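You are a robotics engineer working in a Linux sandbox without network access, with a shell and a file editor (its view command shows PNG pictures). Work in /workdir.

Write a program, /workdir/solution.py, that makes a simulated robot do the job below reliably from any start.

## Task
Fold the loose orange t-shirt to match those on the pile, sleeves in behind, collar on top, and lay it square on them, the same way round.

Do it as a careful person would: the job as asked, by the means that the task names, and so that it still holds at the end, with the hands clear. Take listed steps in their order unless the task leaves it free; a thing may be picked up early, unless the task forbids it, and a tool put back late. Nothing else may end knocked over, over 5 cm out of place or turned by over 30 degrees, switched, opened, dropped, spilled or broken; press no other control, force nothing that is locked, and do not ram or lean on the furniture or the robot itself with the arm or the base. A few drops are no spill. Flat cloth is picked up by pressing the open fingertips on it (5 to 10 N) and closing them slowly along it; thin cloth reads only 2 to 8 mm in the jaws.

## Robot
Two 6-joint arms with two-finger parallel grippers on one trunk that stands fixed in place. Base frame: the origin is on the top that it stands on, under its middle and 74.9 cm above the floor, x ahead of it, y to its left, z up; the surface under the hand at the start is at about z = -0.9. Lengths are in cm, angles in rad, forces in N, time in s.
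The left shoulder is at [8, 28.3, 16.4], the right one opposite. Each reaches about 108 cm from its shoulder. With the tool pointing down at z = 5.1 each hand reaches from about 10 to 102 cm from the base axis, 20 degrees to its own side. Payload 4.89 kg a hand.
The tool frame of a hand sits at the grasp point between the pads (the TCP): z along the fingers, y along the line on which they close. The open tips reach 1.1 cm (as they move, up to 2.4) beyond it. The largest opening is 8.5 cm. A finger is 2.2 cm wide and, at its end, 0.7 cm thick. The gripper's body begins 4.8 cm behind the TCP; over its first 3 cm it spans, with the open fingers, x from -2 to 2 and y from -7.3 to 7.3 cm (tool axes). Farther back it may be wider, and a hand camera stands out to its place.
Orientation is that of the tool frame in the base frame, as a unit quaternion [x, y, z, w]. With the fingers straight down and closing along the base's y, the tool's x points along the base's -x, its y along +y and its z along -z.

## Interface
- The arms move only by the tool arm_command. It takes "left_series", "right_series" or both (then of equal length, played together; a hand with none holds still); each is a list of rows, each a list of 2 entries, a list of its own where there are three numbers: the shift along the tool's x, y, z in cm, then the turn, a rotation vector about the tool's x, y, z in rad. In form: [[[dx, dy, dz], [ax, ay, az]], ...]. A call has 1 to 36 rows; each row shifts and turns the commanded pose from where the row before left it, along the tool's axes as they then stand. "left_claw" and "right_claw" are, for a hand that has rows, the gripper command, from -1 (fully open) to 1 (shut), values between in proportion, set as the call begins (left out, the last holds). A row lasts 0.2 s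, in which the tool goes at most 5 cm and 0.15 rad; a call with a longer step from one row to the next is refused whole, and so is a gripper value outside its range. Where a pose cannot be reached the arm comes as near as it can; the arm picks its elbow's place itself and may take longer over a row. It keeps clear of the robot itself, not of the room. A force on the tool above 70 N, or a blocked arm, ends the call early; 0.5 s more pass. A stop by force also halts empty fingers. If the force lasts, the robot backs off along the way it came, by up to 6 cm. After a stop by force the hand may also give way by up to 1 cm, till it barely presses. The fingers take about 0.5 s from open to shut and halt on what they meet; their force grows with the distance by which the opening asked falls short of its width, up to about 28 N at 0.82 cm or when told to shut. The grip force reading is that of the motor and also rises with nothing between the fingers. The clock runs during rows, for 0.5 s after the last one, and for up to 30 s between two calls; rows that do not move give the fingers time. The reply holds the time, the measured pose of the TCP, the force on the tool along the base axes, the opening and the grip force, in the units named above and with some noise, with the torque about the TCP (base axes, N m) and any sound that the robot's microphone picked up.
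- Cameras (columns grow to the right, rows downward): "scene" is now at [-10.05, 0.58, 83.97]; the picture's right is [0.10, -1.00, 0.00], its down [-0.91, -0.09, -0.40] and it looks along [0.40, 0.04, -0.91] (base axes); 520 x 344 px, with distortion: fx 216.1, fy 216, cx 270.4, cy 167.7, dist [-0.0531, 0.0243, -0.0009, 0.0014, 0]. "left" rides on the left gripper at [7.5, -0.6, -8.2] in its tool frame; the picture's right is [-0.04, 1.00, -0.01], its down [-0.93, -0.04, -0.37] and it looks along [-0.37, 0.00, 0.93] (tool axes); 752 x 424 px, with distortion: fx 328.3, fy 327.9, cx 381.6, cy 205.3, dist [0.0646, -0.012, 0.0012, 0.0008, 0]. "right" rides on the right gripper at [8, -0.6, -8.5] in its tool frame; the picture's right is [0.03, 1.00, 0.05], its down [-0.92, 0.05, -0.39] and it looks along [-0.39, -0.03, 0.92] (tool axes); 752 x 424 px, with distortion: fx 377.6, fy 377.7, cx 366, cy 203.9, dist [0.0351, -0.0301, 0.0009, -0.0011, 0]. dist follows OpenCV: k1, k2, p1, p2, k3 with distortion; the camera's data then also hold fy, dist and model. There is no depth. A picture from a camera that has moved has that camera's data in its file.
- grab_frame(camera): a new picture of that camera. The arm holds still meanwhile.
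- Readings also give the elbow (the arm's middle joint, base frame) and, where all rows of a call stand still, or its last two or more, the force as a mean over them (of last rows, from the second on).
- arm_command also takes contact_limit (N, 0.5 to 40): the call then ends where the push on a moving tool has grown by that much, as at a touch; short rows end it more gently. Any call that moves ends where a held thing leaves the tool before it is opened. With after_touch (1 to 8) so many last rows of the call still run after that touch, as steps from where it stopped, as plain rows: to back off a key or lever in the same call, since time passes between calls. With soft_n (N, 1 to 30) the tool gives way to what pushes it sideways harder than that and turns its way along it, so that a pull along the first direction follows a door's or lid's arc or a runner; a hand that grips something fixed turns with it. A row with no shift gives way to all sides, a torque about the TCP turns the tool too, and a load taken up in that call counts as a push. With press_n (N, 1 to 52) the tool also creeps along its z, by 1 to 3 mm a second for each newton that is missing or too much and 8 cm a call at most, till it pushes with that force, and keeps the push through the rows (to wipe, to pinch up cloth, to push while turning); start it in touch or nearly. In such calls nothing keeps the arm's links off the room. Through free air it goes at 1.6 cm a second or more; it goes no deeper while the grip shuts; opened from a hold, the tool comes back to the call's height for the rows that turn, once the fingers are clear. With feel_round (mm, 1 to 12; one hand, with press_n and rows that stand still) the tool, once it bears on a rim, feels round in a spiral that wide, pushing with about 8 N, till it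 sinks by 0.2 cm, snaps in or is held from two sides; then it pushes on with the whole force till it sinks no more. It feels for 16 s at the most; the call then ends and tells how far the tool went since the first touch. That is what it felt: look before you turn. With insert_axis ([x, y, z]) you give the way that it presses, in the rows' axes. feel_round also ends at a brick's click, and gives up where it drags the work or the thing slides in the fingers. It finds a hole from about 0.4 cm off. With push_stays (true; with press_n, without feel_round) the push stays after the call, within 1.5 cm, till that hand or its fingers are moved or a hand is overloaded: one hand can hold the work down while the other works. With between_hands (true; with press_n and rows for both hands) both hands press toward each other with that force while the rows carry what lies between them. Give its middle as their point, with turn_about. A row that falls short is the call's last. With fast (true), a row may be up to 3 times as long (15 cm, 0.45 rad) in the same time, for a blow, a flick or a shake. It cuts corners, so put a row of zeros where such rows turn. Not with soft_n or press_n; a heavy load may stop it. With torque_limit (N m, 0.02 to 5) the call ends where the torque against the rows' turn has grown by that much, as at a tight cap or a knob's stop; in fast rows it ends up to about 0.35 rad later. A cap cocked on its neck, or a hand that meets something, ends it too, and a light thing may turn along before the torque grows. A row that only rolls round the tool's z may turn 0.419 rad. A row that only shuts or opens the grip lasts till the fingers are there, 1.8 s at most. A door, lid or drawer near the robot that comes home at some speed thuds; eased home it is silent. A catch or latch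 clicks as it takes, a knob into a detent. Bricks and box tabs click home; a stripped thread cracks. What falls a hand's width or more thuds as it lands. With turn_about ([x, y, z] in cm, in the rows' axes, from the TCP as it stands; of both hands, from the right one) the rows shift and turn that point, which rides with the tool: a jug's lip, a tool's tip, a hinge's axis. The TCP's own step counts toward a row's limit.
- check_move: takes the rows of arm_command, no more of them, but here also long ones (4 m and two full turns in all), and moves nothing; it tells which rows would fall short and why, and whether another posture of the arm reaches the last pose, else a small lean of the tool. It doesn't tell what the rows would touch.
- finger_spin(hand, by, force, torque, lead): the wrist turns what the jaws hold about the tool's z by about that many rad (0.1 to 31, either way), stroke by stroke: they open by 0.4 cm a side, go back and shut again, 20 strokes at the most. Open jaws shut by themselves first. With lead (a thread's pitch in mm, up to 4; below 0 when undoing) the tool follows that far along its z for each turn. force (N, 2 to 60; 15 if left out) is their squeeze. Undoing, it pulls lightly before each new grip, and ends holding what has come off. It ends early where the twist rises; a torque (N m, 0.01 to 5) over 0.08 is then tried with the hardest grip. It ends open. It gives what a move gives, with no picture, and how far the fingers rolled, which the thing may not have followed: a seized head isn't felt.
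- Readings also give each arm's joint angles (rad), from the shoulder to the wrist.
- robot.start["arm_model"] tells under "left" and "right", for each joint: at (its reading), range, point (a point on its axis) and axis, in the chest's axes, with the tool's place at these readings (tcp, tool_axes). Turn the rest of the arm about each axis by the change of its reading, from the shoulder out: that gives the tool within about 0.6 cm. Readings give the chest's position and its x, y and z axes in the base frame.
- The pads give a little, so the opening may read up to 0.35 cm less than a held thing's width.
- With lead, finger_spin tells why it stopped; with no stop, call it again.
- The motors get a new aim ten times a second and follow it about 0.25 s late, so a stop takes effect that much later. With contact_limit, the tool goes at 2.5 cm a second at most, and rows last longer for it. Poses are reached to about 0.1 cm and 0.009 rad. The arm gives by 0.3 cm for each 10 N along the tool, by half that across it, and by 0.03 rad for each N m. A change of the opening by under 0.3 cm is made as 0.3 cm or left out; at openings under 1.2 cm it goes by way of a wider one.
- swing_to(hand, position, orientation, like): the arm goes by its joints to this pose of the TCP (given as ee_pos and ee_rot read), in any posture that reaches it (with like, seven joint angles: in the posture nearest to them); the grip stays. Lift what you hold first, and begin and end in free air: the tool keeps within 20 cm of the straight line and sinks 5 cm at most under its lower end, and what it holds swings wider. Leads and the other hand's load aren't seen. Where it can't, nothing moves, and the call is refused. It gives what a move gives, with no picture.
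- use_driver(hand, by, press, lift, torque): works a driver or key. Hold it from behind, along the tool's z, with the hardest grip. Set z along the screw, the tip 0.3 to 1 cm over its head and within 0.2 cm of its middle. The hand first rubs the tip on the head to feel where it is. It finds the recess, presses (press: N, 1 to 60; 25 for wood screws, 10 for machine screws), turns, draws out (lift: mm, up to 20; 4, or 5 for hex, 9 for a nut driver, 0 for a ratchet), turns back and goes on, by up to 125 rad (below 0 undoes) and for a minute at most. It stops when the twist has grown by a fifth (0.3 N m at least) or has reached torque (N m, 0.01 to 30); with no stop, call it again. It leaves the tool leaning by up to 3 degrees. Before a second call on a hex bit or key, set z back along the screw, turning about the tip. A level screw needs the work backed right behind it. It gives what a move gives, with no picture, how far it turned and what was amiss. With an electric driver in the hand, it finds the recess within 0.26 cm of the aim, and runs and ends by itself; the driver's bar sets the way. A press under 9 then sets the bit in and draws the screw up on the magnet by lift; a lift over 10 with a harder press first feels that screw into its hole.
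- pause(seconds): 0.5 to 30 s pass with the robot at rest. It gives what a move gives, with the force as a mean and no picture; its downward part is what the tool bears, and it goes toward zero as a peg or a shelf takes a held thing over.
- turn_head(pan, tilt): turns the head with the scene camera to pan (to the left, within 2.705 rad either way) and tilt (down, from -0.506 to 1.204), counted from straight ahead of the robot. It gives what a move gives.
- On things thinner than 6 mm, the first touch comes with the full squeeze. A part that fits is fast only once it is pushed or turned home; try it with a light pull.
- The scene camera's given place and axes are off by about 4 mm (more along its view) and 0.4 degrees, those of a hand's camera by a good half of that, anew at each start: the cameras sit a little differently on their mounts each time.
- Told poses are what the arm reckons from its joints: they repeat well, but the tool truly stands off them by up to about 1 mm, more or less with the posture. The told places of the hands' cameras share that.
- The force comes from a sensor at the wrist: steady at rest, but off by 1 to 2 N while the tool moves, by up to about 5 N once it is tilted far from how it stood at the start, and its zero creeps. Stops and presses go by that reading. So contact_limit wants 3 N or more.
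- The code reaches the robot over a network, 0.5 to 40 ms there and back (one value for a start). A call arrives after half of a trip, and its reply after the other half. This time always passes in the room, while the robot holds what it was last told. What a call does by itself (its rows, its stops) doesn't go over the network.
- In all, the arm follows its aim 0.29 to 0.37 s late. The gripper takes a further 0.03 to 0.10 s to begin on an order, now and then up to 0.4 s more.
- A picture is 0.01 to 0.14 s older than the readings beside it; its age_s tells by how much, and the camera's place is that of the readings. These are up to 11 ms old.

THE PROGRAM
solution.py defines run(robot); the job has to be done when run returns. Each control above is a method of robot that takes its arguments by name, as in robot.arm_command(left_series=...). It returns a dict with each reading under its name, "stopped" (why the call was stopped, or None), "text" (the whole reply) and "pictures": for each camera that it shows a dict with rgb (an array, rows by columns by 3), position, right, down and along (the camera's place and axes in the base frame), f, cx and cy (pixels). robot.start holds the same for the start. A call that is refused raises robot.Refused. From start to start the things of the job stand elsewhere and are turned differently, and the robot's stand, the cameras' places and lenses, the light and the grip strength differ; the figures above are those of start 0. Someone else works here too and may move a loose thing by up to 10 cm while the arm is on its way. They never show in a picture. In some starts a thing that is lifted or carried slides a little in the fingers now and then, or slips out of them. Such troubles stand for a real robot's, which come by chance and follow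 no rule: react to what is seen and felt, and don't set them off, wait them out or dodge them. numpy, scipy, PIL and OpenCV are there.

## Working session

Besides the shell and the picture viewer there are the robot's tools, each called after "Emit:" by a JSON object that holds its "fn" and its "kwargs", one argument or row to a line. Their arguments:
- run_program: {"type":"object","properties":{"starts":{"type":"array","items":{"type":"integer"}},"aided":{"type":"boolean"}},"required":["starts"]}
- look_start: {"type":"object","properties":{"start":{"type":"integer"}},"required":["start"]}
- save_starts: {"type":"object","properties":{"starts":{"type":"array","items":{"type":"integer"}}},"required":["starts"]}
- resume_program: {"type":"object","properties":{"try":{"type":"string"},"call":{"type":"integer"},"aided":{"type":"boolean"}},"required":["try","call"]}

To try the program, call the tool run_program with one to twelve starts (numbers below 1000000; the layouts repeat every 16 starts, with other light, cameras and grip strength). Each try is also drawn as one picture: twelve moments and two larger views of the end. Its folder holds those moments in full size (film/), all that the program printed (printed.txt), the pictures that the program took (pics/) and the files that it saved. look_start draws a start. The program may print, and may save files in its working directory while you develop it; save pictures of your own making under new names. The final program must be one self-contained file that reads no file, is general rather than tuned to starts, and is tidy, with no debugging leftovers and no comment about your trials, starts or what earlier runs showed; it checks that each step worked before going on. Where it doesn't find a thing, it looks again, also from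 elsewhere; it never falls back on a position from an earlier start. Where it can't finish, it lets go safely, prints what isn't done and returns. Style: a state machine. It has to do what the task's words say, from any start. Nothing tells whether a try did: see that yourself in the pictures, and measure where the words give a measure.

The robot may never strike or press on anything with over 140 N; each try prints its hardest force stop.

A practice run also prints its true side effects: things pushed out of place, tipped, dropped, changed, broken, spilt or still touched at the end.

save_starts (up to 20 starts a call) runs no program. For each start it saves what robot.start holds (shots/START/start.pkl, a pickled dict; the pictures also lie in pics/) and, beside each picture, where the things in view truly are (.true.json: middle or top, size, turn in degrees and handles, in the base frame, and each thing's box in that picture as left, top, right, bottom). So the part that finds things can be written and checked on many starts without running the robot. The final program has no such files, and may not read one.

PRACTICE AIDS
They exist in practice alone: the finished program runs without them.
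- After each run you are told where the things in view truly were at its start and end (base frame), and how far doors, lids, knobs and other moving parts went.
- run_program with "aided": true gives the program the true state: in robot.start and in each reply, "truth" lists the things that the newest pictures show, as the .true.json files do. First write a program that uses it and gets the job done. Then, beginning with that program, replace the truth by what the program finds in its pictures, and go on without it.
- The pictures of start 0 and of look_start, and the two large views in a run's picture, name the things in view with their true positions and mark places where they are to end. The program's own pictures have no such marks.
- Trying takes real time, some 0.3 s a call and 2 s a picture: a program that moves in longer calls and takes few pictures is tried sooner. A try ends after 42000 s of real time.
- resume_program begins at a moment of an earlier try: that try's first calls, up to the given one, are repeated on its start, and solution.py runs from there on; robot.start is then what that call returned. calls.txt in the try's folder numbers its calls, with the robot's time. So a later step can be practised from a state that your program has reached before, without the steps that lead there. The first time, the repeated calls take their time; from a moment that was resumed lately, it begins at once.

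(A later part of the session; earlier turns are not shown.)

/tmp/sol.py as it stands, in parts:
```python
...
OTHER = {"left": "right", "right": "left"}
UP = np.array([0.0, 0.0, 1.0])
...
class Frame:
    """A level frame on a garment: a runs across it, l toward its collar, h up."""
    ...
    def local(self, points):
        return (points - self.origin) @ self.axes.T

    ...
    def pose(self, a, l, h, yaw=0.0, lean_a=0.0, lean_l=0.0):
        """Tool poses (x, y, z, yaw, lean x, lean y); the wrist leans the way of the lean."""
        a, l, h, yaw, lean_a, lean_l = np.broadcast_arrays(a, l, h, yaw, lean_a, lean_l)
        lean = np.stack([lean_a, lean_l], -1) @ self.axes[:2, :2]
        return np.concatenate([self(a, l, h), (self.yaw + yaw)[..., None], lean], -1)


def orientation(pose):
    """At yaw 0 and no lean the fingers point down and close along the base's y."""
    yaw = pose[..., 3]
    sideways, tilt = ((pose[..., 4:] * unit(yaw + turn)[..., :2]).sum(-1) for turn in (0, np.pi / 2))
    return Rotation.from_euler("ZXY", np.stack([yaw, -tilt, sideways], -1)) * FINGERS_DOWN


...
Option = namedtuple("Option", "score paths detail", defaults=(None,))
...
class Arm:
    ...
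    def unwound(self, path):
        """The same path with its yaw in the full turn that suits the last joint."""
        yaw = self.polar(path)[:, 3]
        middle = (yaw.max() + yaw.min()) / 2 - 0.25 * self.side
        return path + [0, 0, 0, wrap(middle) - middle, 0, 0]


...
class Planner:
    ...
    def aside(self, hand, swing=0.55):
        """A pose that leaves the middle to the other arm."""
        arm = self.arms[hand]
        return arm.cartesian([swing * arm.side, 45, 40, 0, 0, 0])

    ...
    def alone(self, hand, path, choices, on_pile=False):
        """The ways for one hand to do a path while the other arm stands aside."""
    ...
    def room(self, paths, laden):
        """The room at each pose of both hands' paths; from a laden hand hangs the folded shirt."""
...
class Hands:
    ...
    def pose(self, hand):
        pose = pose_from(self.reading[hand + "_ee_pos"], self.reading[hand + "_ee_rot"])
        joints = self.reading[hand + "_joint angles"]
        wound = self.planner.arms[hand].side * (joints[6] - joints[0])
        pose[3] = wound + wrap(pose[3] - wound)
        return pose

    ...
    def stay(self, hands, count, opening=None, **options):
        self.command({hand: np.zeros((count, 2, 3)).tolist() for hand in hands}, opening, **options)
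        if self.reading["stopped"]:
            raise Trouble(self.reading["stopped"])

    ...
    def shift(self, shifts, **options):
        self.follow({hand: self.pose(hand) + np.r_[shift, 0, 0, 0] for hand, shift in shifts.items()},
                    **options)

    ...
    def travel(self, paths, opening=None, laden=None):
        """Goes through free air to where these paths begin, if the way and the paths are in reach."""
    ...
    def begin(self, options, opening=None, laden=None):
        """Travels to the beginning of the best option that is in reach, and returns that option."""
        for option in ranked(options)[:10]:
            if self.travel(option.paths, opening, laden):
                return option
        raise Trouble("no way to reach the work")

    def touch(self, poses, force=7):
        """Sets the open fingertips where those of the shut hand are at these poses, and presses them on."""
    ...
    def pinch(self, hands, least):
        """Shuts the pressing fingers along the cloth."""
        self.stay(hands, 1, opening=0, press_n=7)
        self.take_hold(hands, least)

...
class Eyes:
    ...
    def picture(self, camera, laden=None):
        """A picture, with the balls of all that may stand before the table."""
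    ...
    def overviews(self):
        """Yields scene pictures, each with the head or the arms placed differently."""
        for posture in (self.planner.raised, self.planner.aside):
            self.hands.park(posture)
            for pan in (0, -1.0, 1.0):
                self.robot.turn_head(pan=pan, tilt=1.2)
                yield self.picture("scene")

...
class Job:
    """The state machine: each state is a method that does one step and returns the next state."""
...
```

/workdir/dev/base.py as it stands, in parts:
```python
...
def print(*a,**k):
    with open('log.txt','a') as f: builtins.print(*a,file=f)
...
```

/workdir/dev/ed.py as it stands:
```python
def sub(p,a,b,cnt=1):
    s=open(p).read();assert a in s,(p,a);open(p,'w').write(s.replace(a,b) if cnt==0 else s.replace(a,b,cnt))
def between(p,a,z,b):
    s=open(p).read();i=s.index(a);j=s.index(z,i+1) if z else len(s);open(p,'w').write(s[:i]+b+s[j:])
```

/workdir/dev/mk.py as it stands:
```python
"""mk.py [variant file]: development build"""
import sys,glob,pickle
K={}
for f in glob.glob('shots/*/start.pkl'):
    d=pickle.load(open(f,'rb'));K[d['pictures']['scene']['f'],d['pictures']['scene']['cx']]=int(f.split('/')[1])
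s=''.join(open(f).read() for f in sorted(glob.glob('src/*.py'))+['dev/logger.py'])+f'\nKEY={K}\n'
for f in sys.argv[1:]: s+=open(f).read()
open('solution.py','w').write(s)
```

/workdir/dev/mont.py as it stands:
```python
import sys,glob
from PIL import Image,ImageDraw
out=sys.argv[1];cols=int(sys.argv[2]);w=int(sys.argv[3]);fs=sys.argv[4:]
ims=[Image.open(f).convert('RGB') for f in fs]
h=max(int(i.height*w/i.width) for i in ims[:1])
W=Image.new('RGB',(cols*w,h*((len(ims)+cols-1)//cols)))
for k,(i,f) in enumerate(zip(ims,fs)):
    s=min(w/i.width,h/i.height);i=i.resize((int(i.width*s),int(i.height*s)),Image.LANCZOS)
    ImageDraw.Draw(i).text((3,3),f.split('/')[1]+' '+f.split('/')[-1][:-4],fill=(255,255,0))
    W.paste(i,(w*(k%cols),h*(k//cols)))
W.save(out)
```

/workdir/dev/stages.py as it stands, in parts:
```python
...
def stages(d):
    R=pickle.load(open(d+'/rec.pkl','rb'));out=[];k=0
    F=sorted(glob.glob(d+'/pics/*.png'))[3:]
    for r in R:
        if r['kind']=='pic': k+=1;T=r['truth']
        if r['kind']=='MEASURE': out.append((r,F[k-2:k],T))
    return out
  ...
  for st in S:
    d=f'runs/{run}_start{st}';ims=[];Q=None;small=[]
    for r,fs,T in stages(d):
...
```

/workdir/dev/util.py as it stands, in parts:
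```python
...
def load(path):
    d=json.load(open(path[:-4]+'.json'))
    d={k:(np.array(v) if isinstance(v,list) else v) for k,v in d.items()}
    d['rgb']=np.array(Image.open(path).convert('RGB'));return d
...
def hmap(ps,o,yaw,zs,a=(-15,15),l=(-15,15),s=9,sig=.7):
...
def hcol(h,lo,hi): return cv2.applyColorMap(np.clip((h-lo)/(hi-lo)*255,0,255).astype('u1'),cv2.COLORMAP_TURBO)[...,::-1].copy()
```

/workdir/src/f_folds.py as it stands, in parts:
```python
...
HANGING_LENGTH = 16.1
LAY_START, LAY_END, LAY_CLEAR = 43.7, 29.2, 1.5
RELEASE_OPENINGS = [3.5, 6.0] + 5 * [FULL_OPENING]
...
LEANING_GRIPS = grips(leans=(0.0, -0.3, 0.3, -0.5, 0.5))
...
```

View /tmp/f.png

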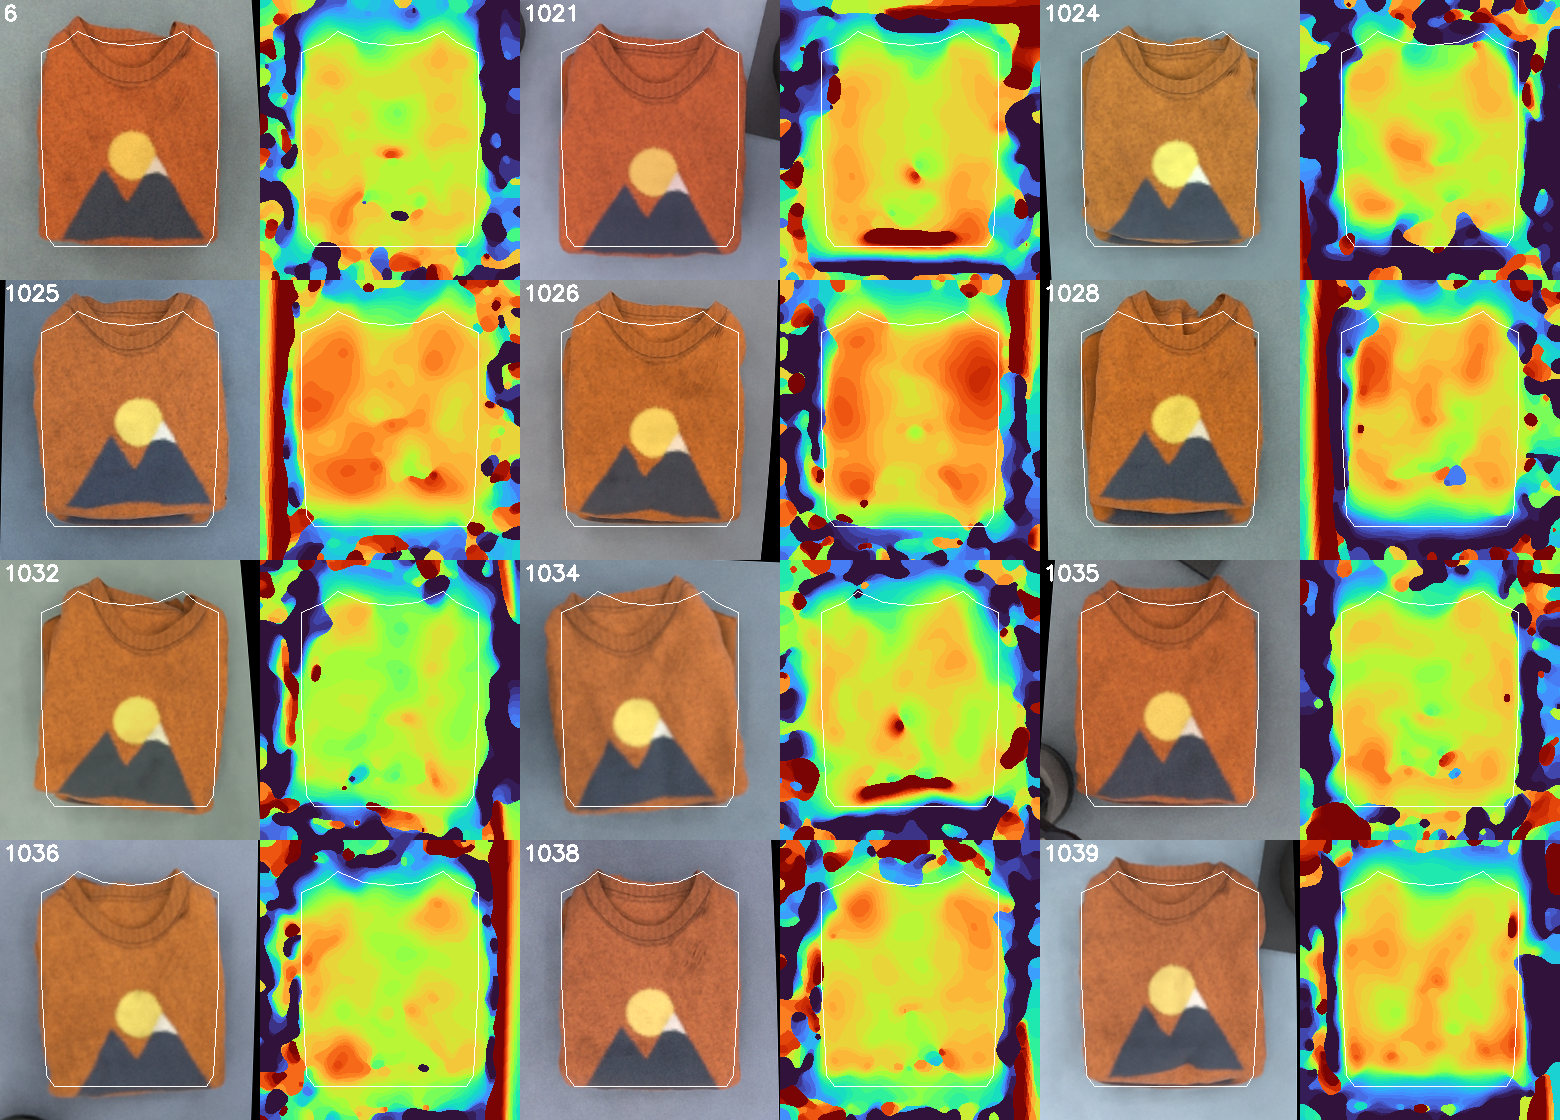

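```bash
cd /workdir && cat > dev/packs.py <<'EOF'
"""packs.py RUN [starts]: the packets on the table with height maps"""
import sys;sys.path.insert(0,'dev')
from stages import *
rows=[];s=10
for st in S:
    r,fs,T=[x for x in stages(f'runs/{run}_start{st}') if x[0]['shape']=='PACKET'][0];ps=[load(f) for f in fs];z=r['o'][2]
    h,c,im=hmap(ps,r['o'],r['yaw'],np.arange(z-1.5,z+5,.15),(-13,13),(20,48),s=s)
    im=local(ps[1],r['o'],r['yaw'],z+1.5,(-13,13),(20,48),s,g=False);im=np.uint8(np.clip(im*(190/np.median(im[90:190,50:210,0])),0,255))
    cv2.putText(im,str(st),(3,20),0,.7,(255,255,255),2);rows.append(np.hstack([im,hcol(h,z-1,z+4.5)]))
rows+=[rows[0]*0]*(-len(rows)%3)
cv2.imwrite('/tmp/f.png',np.vstack([np.hstack(rows[i:i+3]) for i in range(0,len(rows),3)])[...,::-1])
EOF
python dev/packs.py 033; cat > /tmp/t.py <<'EOF'
import sys;sys.path.insert(0,'dev');sys.argv=['','033']
from stages import *
ims=[local(load(fs[-1]),r['o'],r['yaw'],r['o'][2]+.8,(-12,29),(-5,48),9) for r,fs,T in stages('runs/033_start1025') if r['shape'][0]=='H']
cv2.imwrite('/tmp/a.png',np.hstack(ims)[...,::-1])
EOF
python /tmp/t.py
```

```text
(no output)
```

View /tmp/f.png

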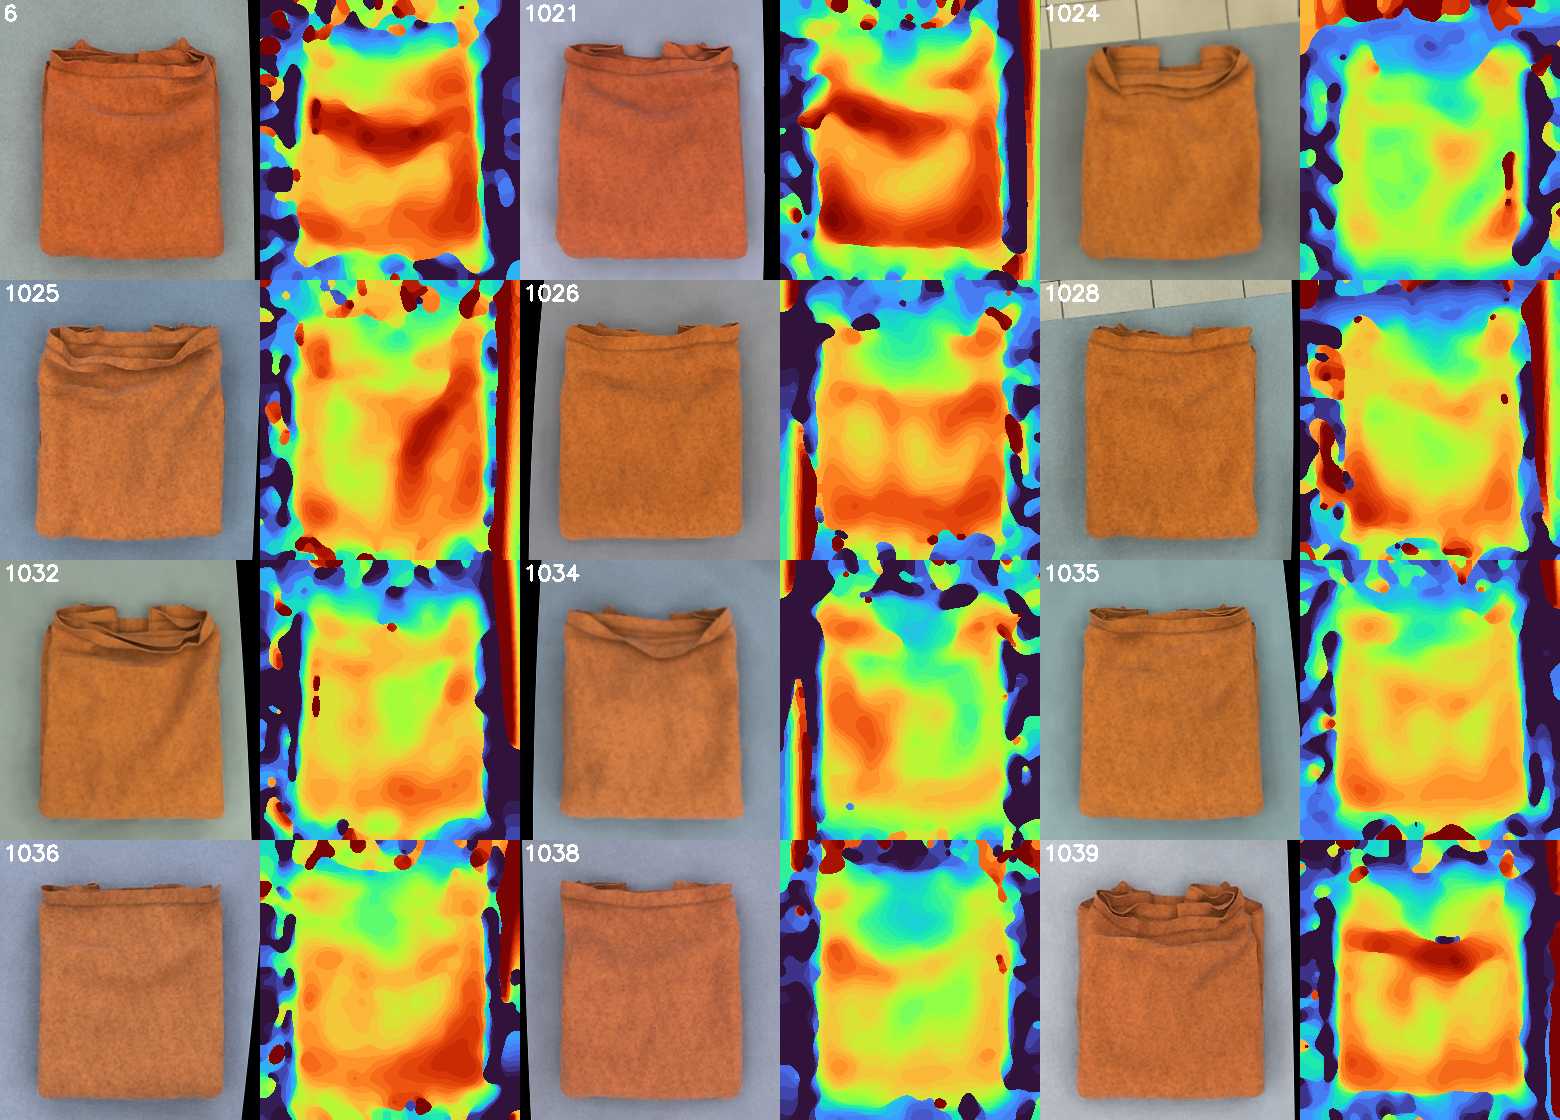

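View /tmp/a.png

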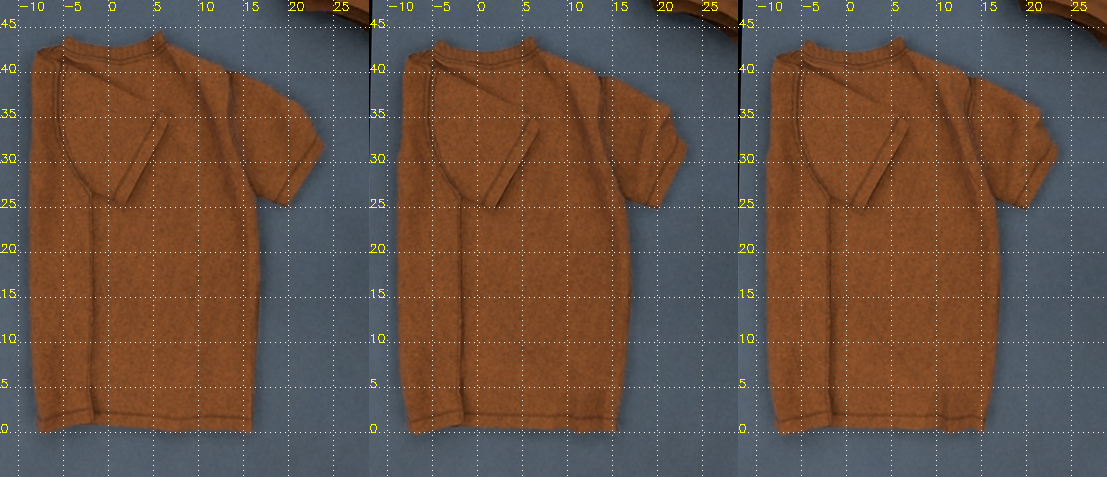

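View /workdir/runs/033_start1028/film.png

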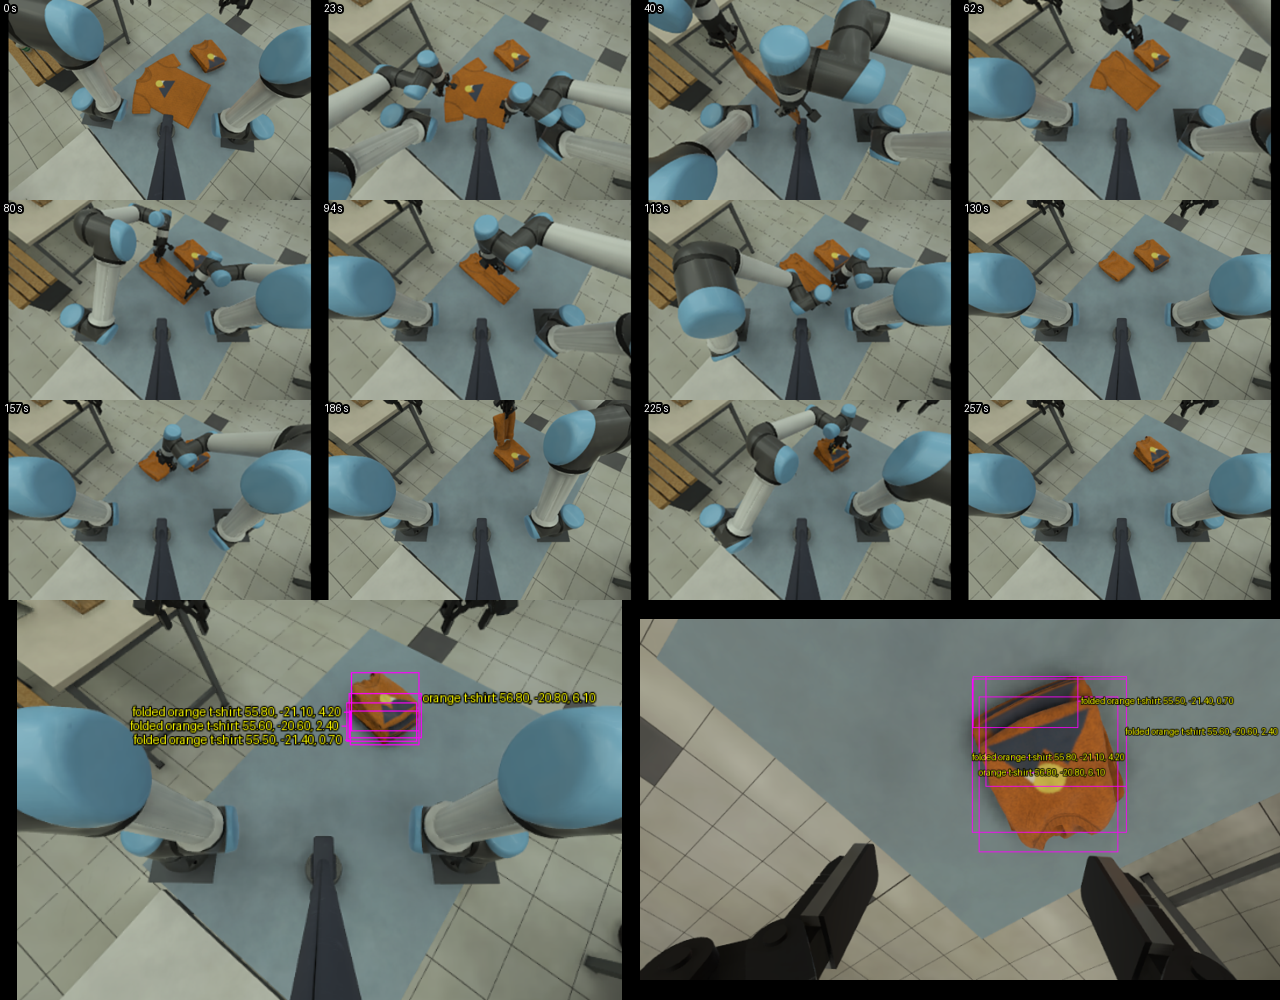

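```bash
cd /workdir && ls -d runs/*_start{3,19,35,51,67,83,99,115} 2>/dev/null | tr '\n' ' '; cat dev/v17.py dev/v19.py; cat shots/3/pics/000_scene.true.json; ls runs/018_start3/pics/*.png
```

```text
runs/014_start3 runs/015_start3 runs/016_start3 runs/018_start115 runs/018_start19 runs/018_start3 runs/018_start35 runs/018_start51 runs/018_start67 runs/018_start83 runs/018_start99 runs/019_start19 runs/019_start3 runs/019_start35 runs/019_start51 def _variant(k):
    i=(k-3)//16
    def exp(s):
        H=s.hands;next(s.eyes.overviews())
        W=Frame([43,-6,-.55],np.radians(75))
        paths=[W.pose(0,8.5,[10,2.6],0,0,.3),W.pose(-1,-7,[14,7.8],0,0,-.3)]
        paths=H.begin(s.planner.share(paths,LEANING_GRIPS,True),5).paths
        H.touch({'left':paths['left'][1]});H.pinch(['left'],0)
        p=paths['right'][1].copy();H.follow({'right':p});p[2]-=2.2;H.follow({'right':p},step=.5)
        for w in (4,3,2,0): H.shift({'right':.1*UP},opening=w)
        H.holding=[]
        d=[unit(np.radians(80.)),unit(np.radians(20.))+.3*UP,UP+.3*unit(np.radians(80.)),unit(np.radians(150.))+.2*UP][i%4];d=d/length(d)
        H.shift({'left':2*UP});out=[]
        try:
          for j in range(16):
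            H.shift({'left':1.3*d},step=.7)
            if i>=4 and length(H.reading['left_force'])>4:
                c=H.pose('left');u=np.cross(d,[.3,.5,.8]);u/=length(u);v=np.cross(d,u)
                H.follow({'left':np.array([c+np.r_[2*(np.cos(t)*u+np.sin(t)*v),0,0,0] for t in np.arange(0,13,1.57)]+[c])},step=4)
            f=length(H.reading['left_force']);out.append('%.0f'%f)
            if f>40: break
        except Trouble as e: out.append(str(e)[:60])
        print(*out,H.opening('left'),H.opening('right'));s.eyes.picture('scene');s.eyes.picture('left');s.eyes.picture('right')
        s.left_to_do=None
    Job.survey=exp
def _variant(k):
    i=(k-3)//16
    def exp(s):
        H=s.hands;next(s.eyes.overviews())
        W=Frame([43,-6,-.55],np.radians(75))
        paths=[W.pose(0,14,[10,2.6],0,0,.4),W.pose(-1,-3,[14,9],0,0,-.2)]
        paths=H.begin(s.planner.share(paths,LEANING_GRIPS,True),5).paths
        H.touch({'left':paths['left'][1]});H.pinch(['left'],0);H.holding=[];out=[]
        R=paths['right'][1]
        def go(*P,**k):
            for p in P:
                for _ in range(2):
                    try: H.follow({'right':np.r_[p,R[3:]]},step=1,**k);break
                    except Trouble as e: out.append('!')
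            out.append('R%.0f'%length(H.reading['right_force']))
        H.stay(['right'],3,opening=0);H.shift({'left':UP+1.5*unit(1.4)})
        if i in(0,1):
            for xy in ((42,-5),(43,-7),(44,-8.5)): go((*xy,9),(*xy,[3.6,2.6][i]));go((*xy,9))
        if i==2:
            for xy in ((44,-3),(45.3,-5.5)): go((*xy,9),(*xy,2.3));go((xy[0]+2,xy[1]+2,2.0),(xy[0]+2,xy[1]+2,9))
        if i==3:
            for _ in range(2): go((40,-9,9),(40,-9,4.2));go((45,-3,3.2));go((45,-3,9))
        go((36,-13,10),(36,-13,5),opening=5)
        try:
          for j in range(5):
            H.shift({'left':2*unit(1.4)},step=.7);out.append('%.0f'%length(H.reading['left_force']))
        except Trouble as e: out.append(str(e)[:60])
        print(*out);s.left_to_do=None
    Job.survey=exp
{"time_s": 0.0, "things": [{"name": "orange t-shirt", "centre": [37.5, 17.7, -0.2], "corners": [[53.3, 40.2, -0.2], [17.9, 38.2, -0.5], [11.8, 5.7, -0.5], [44.5, -8.3, 3.5]], "top_z": 3.9, "own_corners": [[17.9, 38.2, -0.5], [11.8, 5.7, -0.5], [44.5, -8.3, 3.5], [53.3, 40.2, -0.2]], "lies_open": 1.0, "neck": [57.2, 13.9, -0.5], "box": [242, 129, 365, 249]}, {"name": "folded orange t-shirt", "centre": [35.7, -14.9, 4.3], "corners": [[46.6, -21.7, 4.9], [41.9, -3.7, 4.7], [23.0, -11.1, 4.4], [26.5, -24.6, 4.4]], "top_z": 5.4, "box": [342, 197, 401, 268]}, {"name": "folded orange t-shirt", "centre": [35.6, -14.3, 2.3], "corners": [[46.6, -20.9, 2.9], [41.6, -3.1, 2.6], [22.9, -10.7, 2.5], [26.7, -24.1, 2.4]], "top_z": 3.4, "box": [339, 206, 383, 267]}, {"name": "folded orange t-shirt", "centre": [35.3, -15.0, 0.3], "corners": [[46.0, -22.1, 1.0], [45.0, -6.0, 0.8], [22.7, -10.9, 0.6], [25.8, -24.5, 0.5]], "top_z": 1.3, "box": [337, 220, 386, 271]}]}runs/018_start3/pics/000_left.png
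runs/018_start3/pics/000_right.png
runs/018_start3/pics/000_scene.png
runs/018_start3/pics/004_scene.png
runs/018_start3/pics/028_scene.png
runs/018_start3/pics/029_left.png
runs/018_start3/pics/030_right.png
```

```bash
cd /workdir && python - <<'EOF'
import sys;sys.path.insert(0,'dev')
from ed import *
sub('src/f_folds.py','= 43.7, 29.2, 1.5','= 43.2, 28.7, 1.5')
EOF
ls runs/016_start3/pics/*.png | head -12; cat runs/018_*/printed.txt runs/019_*/printed.txt | grep -v lies; python dev/mont.py /tmp/a.png 2 752 shots/3/pics/000_right.png runs/018_start3/pics/029_left.png runs/018_start35/pics/*_left.png runs/018_start19/pics/0[1-9]*_left.png runs/018_start51/pics/0[1-9]*_left.png
```

```text
runs/016_start3/pics/000_left.png
runs/016_start3/pics/000_right.png
runs/016_start3/pics/000_scene.png
runs/016_start3/pics/004_scene.png
runs/016_start3/pics/009_left.png
runs/016_start3/pics/011_left.png
runs/016_start3/pics/024_scene.png
runs/016_start3/pics/041_scene.png
runs/016_start3/pics/045_left.png
runs/016_start3/pics/048_left.png
runs/016_start3/pics/056_scene.png
runs/016_start3/pics/060_left.png
1 1 1 2 2 3 4 3 5 6 8 10 stopped in row 7 (right hand): the held thing left the tool; 0.35 0.0
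2 2 2 3 3 4 6 7 9 11 14 17 10 12 15 18 0.49 0.0
1 1 2 2 stopped in row 1 (right hand): the held thing left the tool; 0.36 0.0
0 1 1 1 2 3 4 5 7 3 4 6 7 8 11 13 0.36 0.0
1 1 1 1 1 1 2 3 4 5 6 8 10 stopped in row 2 (right hand): the held thing left the tool; 0.57 0.0
0 1 2 3 3 4 6 4 6 8 10 13 16 18 22 25 0.4 0.0
2 1 1 2 4 4 4 5 stopped in row 6 (left hand): the held thing left the tool;  0.0 0.0
1 1 1 1 3 3 3 3 4 4 stopped in row 4 (left hand): the held thing left the tool;  0.0 0.0
R15 R1 R21 R1 R19 R1 R3 2 3 4 5 7
R7 R0 R8 R0 R7 R0 R4 1 3 4 6 9
R2 R1 R7 R1 R7 1 1 1 2 3
R6 R15 R1 R4 R27 R2 R1 0 0 1 1 1
```

View /tmp/a.png

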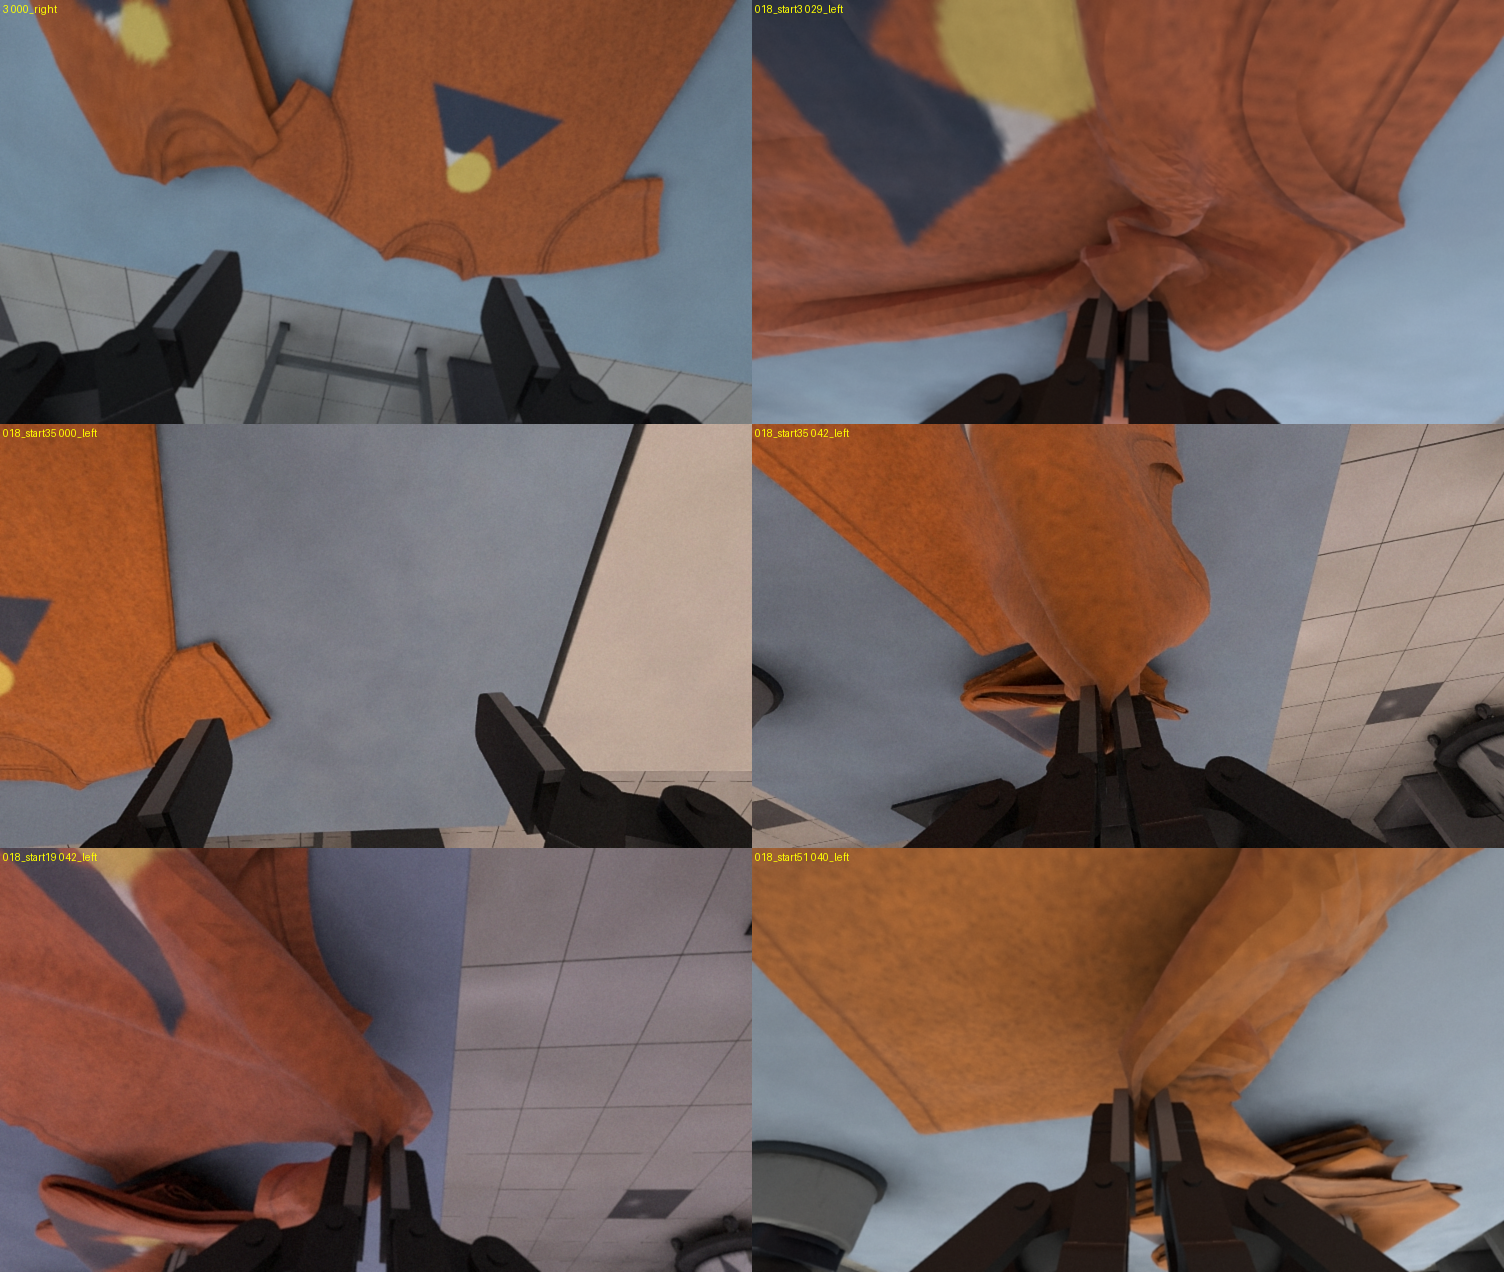

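```bash
cd /workdir && cat > dev/v34.py <<'EOF'
def closeup(s,hand,target,az,el,d):
    m=s.eyes.mounts[hand];F=Frame(target,az+np.pi);opts=[]
    for e,dd in itertools.product((el,el+.15,el+.3),(d,d+5)):
        p=F.pose([0],-dd*np.cos(e),dd*np.sin(e),lean_l=m.lean-(np.pi/2-e));p[:,:3]-=orientation(p).apply(m.place);p=s.planner.arms[hand].unwound(p)
        r=s.planner.room({hand:p,OTHER[hand]:s.hands.pose(OTHER[hand])[None]},None).min()
        if r>-1 and p[0,2]>4.5: opts.append(Option(min(r,2)-5*e-dd/10,{hand:p}))
    try: s.hands.begin(opts);s.hands.stay([hand],1);s.eyes.picture(hand)
    except Trouble as e: print('closeup',az,e)
def _variant(k):
    i=(k-3)//16
    def exp(s):
        H=s.hands;next(s.eyes.overviews())
        W=Frame([43,-6,-.55],np.radians(75))
        if i==0:
            H.travel({'left':s.planner.aside('left')})
            for az in (.2,1.,2.6): closeup(s,'right',[44,-5,3],az,.6,20)
            H.travel({'right':s.planner.aside('right')})
            for az in (1.8,): closeup(s,'left',[44,-5,3],az,.6,20)
        else:
            paths=H.begin(s.planner.alone('left',W.pose(0,8.5,[10,2.6],0,0,.3),LEANING_GRIPS,True),5).paths
            H.touch({'left':paths['left'][1]});H.pinch(['left'],0);H.holding=[]
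            H.shift({'left':[0,18*UP-6*W.along,23*UP-9*W.along,12*UP-W.along][i]},step=1)
            for az in (.2,.8,2.7): closeup(s,'right',[44,-5,[0,9,12,6][i]],az,.4,20)
        s.left_to_do=None
    Job.survey=exp
EOF
python dev/mk.py dev/v34.py
```

```text
(no output)
```

Emit:
{"fn": "run_program", "kwargs": {
  "starts": [3,19,35,51],
  "aided": true
}}

```text
start 3: the program ran to its end; ended at 49 s after 25 calls; force stops 0; side effects: none; picture: runs/034_start3/film.png
truly, at the start (base frame, cm): orange t-shirt middle [37.5, 17.7, -0.2], its own corners (two of the hem, then the upper outer ends) [[17.9, 38.2, -0.5], [11.8, 5.7, -0.5], [44.5, -8.3, 3.5], [53.3, 40.2, -0.2]], the middle of its top edge [57.2, 13.9, -0.5], 100% lying open; folded orange t-shirt middle [35.7, -14.9, 4.3]; folded orange t-shirt middle [35.6, -14.3, 2.3]; folded orange t-shirt middle [35.3, -15.0, 0.3]
truly, at the end (base frame, cm): orange t-shirt middle [37.5, 17.7, -0.2], its own corners (two of the hem, then the upper outer ends) [[17.9, 38.2, -0.5], [11.8, 5.7, -0.5], [44.5, -8.3, 3.5], [53.3, 40.2, -0.2]], the middle of its top edge [57.2, 13.9, -0.5], 100% lying open; folded orange t-shirt middle [35.7, -14.9, 4.3]; folded orange t-shirt middle [35.6, -14.3, 2.3]; folded orange t-shirt middle [35.3, -15.0, 0.3]
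The shirt lies folded on the pile.

start 19: the program ran to its end; ended at 45 s after 21 calls; force stops 0; side effects: returned tee is still touched; picture: runs/034_start19/film.png
truly, at the start (base frame, cm): orange t-shirt middle [37.5, 17.6, -0.2], its own corners (two of the hem, then the upper outer ends) [[17.9, 38.2, -0.5], [11.8, 5.7, -0.5], [44.5, -8.3, 3.5], [53.3, 40.2, -0.2]], the middle of its top edge [57.2, 13.9, -0.5], 100% lying open; folded orange t-shirt middle [35.7, -14.9, 4.3]; folded orange t-shirt middle [35.6, -14.3, 2.3]; folded orange t-shirt middle [35.3, -15.0, 0.3]
truly, at the end (base frame, cm): orange t-shirt middle [40.5, 6.2, 4.9], its own corners (two of the hem, then the upper outer ends) [[24.0, 26.3, -0.5], [21.3, -6.7, -0.3], [44.3, -10.3, 12.2], [59.7, 19.8, -0.2]], the middle of its top edge [49.3, -3.0, 4.6], 67% lying open; folded orange t-shirt middle [35.8, -15.4, 6.5]; folded orange t-shirt middle [35.7, -14.3, 2.3]; folded orange t-shirt middle [35.3, -15.0, 0.3]
closeup 2.7 no way to reach the work
The shirt lies folded on the pile.

start 35: the program ran to its end; ended at 46 s after 21 calls; force stops 0; side effects: shirt pile tipped; returned tee is still touched; picture: runs/034_start35/film.png
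truly, at the start (base frame, cm): orange t-shirt middle [37.5, 17.6, -0.2], its own corners (two of the hem, then the upper outer ends) [[17.9, 38.2, -0.5], [11.8, 5.7, -0.5], [44.5, -8.3, 3.5], [53.3, 40.2, -0.2]], the middle of its top edge [57.2, 13.9, -0.5], 100% lying open; folded orange t-shirt middle [35.7, -14.9, 4.3]; folded orange t-shirt middle [35.6, -14.3, 2.3]; folded orange t-shirt middle [35.3, -15.0, 0.3]
truly, at the end (base frame, cm): orange t-shirt middle [41.4, 1.2, 8.0], its own corners (two of the hem, then the upper outer ends) [[29.7, 22.0, -0.5], [23.6, -7.2, 0.4], [43.8, -12.1, 17.4], [61.0, 9.2, -0.2]], the middle of its top edge [46.6, -8.9, 9.5], 52% lying open; folded orange t-shirt middle [36.5, -15.2, 8.9]; folded orange t-shirt middle [35.7, -14.3, 2.3]; folded orange t-shirt middle [35.3, -15.0, 0.3]
closeup 2.7 no way to reach the work
The shirt lies folded on the pile.

start 51: the program ran to its end; ended at 42 s after 21 calls; force stops 0; side effects: returned tee is still touched; picture: runs/034_start51/film.png
truly, at the start (base frame, cm): orange t-shirt middle [37.5, 17.7, -0.2], its own corners (two of the hem, then the upper outer ends) [[17.9, 38.2, -0.5], [11.8, 5.7, -0.5], [44.5, -8.3, 3.5], [53.3, 40.2, -0.2]], the middle of its top edge [57.2, 13.9, -0.5], 100% lying open; folded orange t-shirt middle [35.7, -14.9, 4.3]; folded orange t-shirt middle [35.6, -14.3, 2.3]; folded orange t-shirt middle [35.3, -15.0, 0.3]
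truly, at the end (base frame, cm): orange t-shirt middle [39.5, 13.2, 2.5], its own corners (two of the hem, then the upper outer ends) [[20.2, 32.5, -0.5], [18.1, -0.5, -0.5], [45.0, -7.7, 6.8], [56.1, 33.3, -0.2]], the middle of its top edge [52.9, 7.0, 0.6], 81% lying open; folded orange t-shirt middle [35.8, -14.7, 4.9]; folded orange t-shirt middle [35.7, -14.3, 2.3]; folded orange t-shirt middle [35.3, -15.0, 0.3]
closeup 0.8 no way to reach the work
The shirt lies folded on the pile.
```

```bash
cd /workdir && python dev/mont.py /tmp/a.png 2 752 $(ls runs/034_*/pics/*_{left,right}.png | grep -v "/000_")
```

```text
(no output)
```

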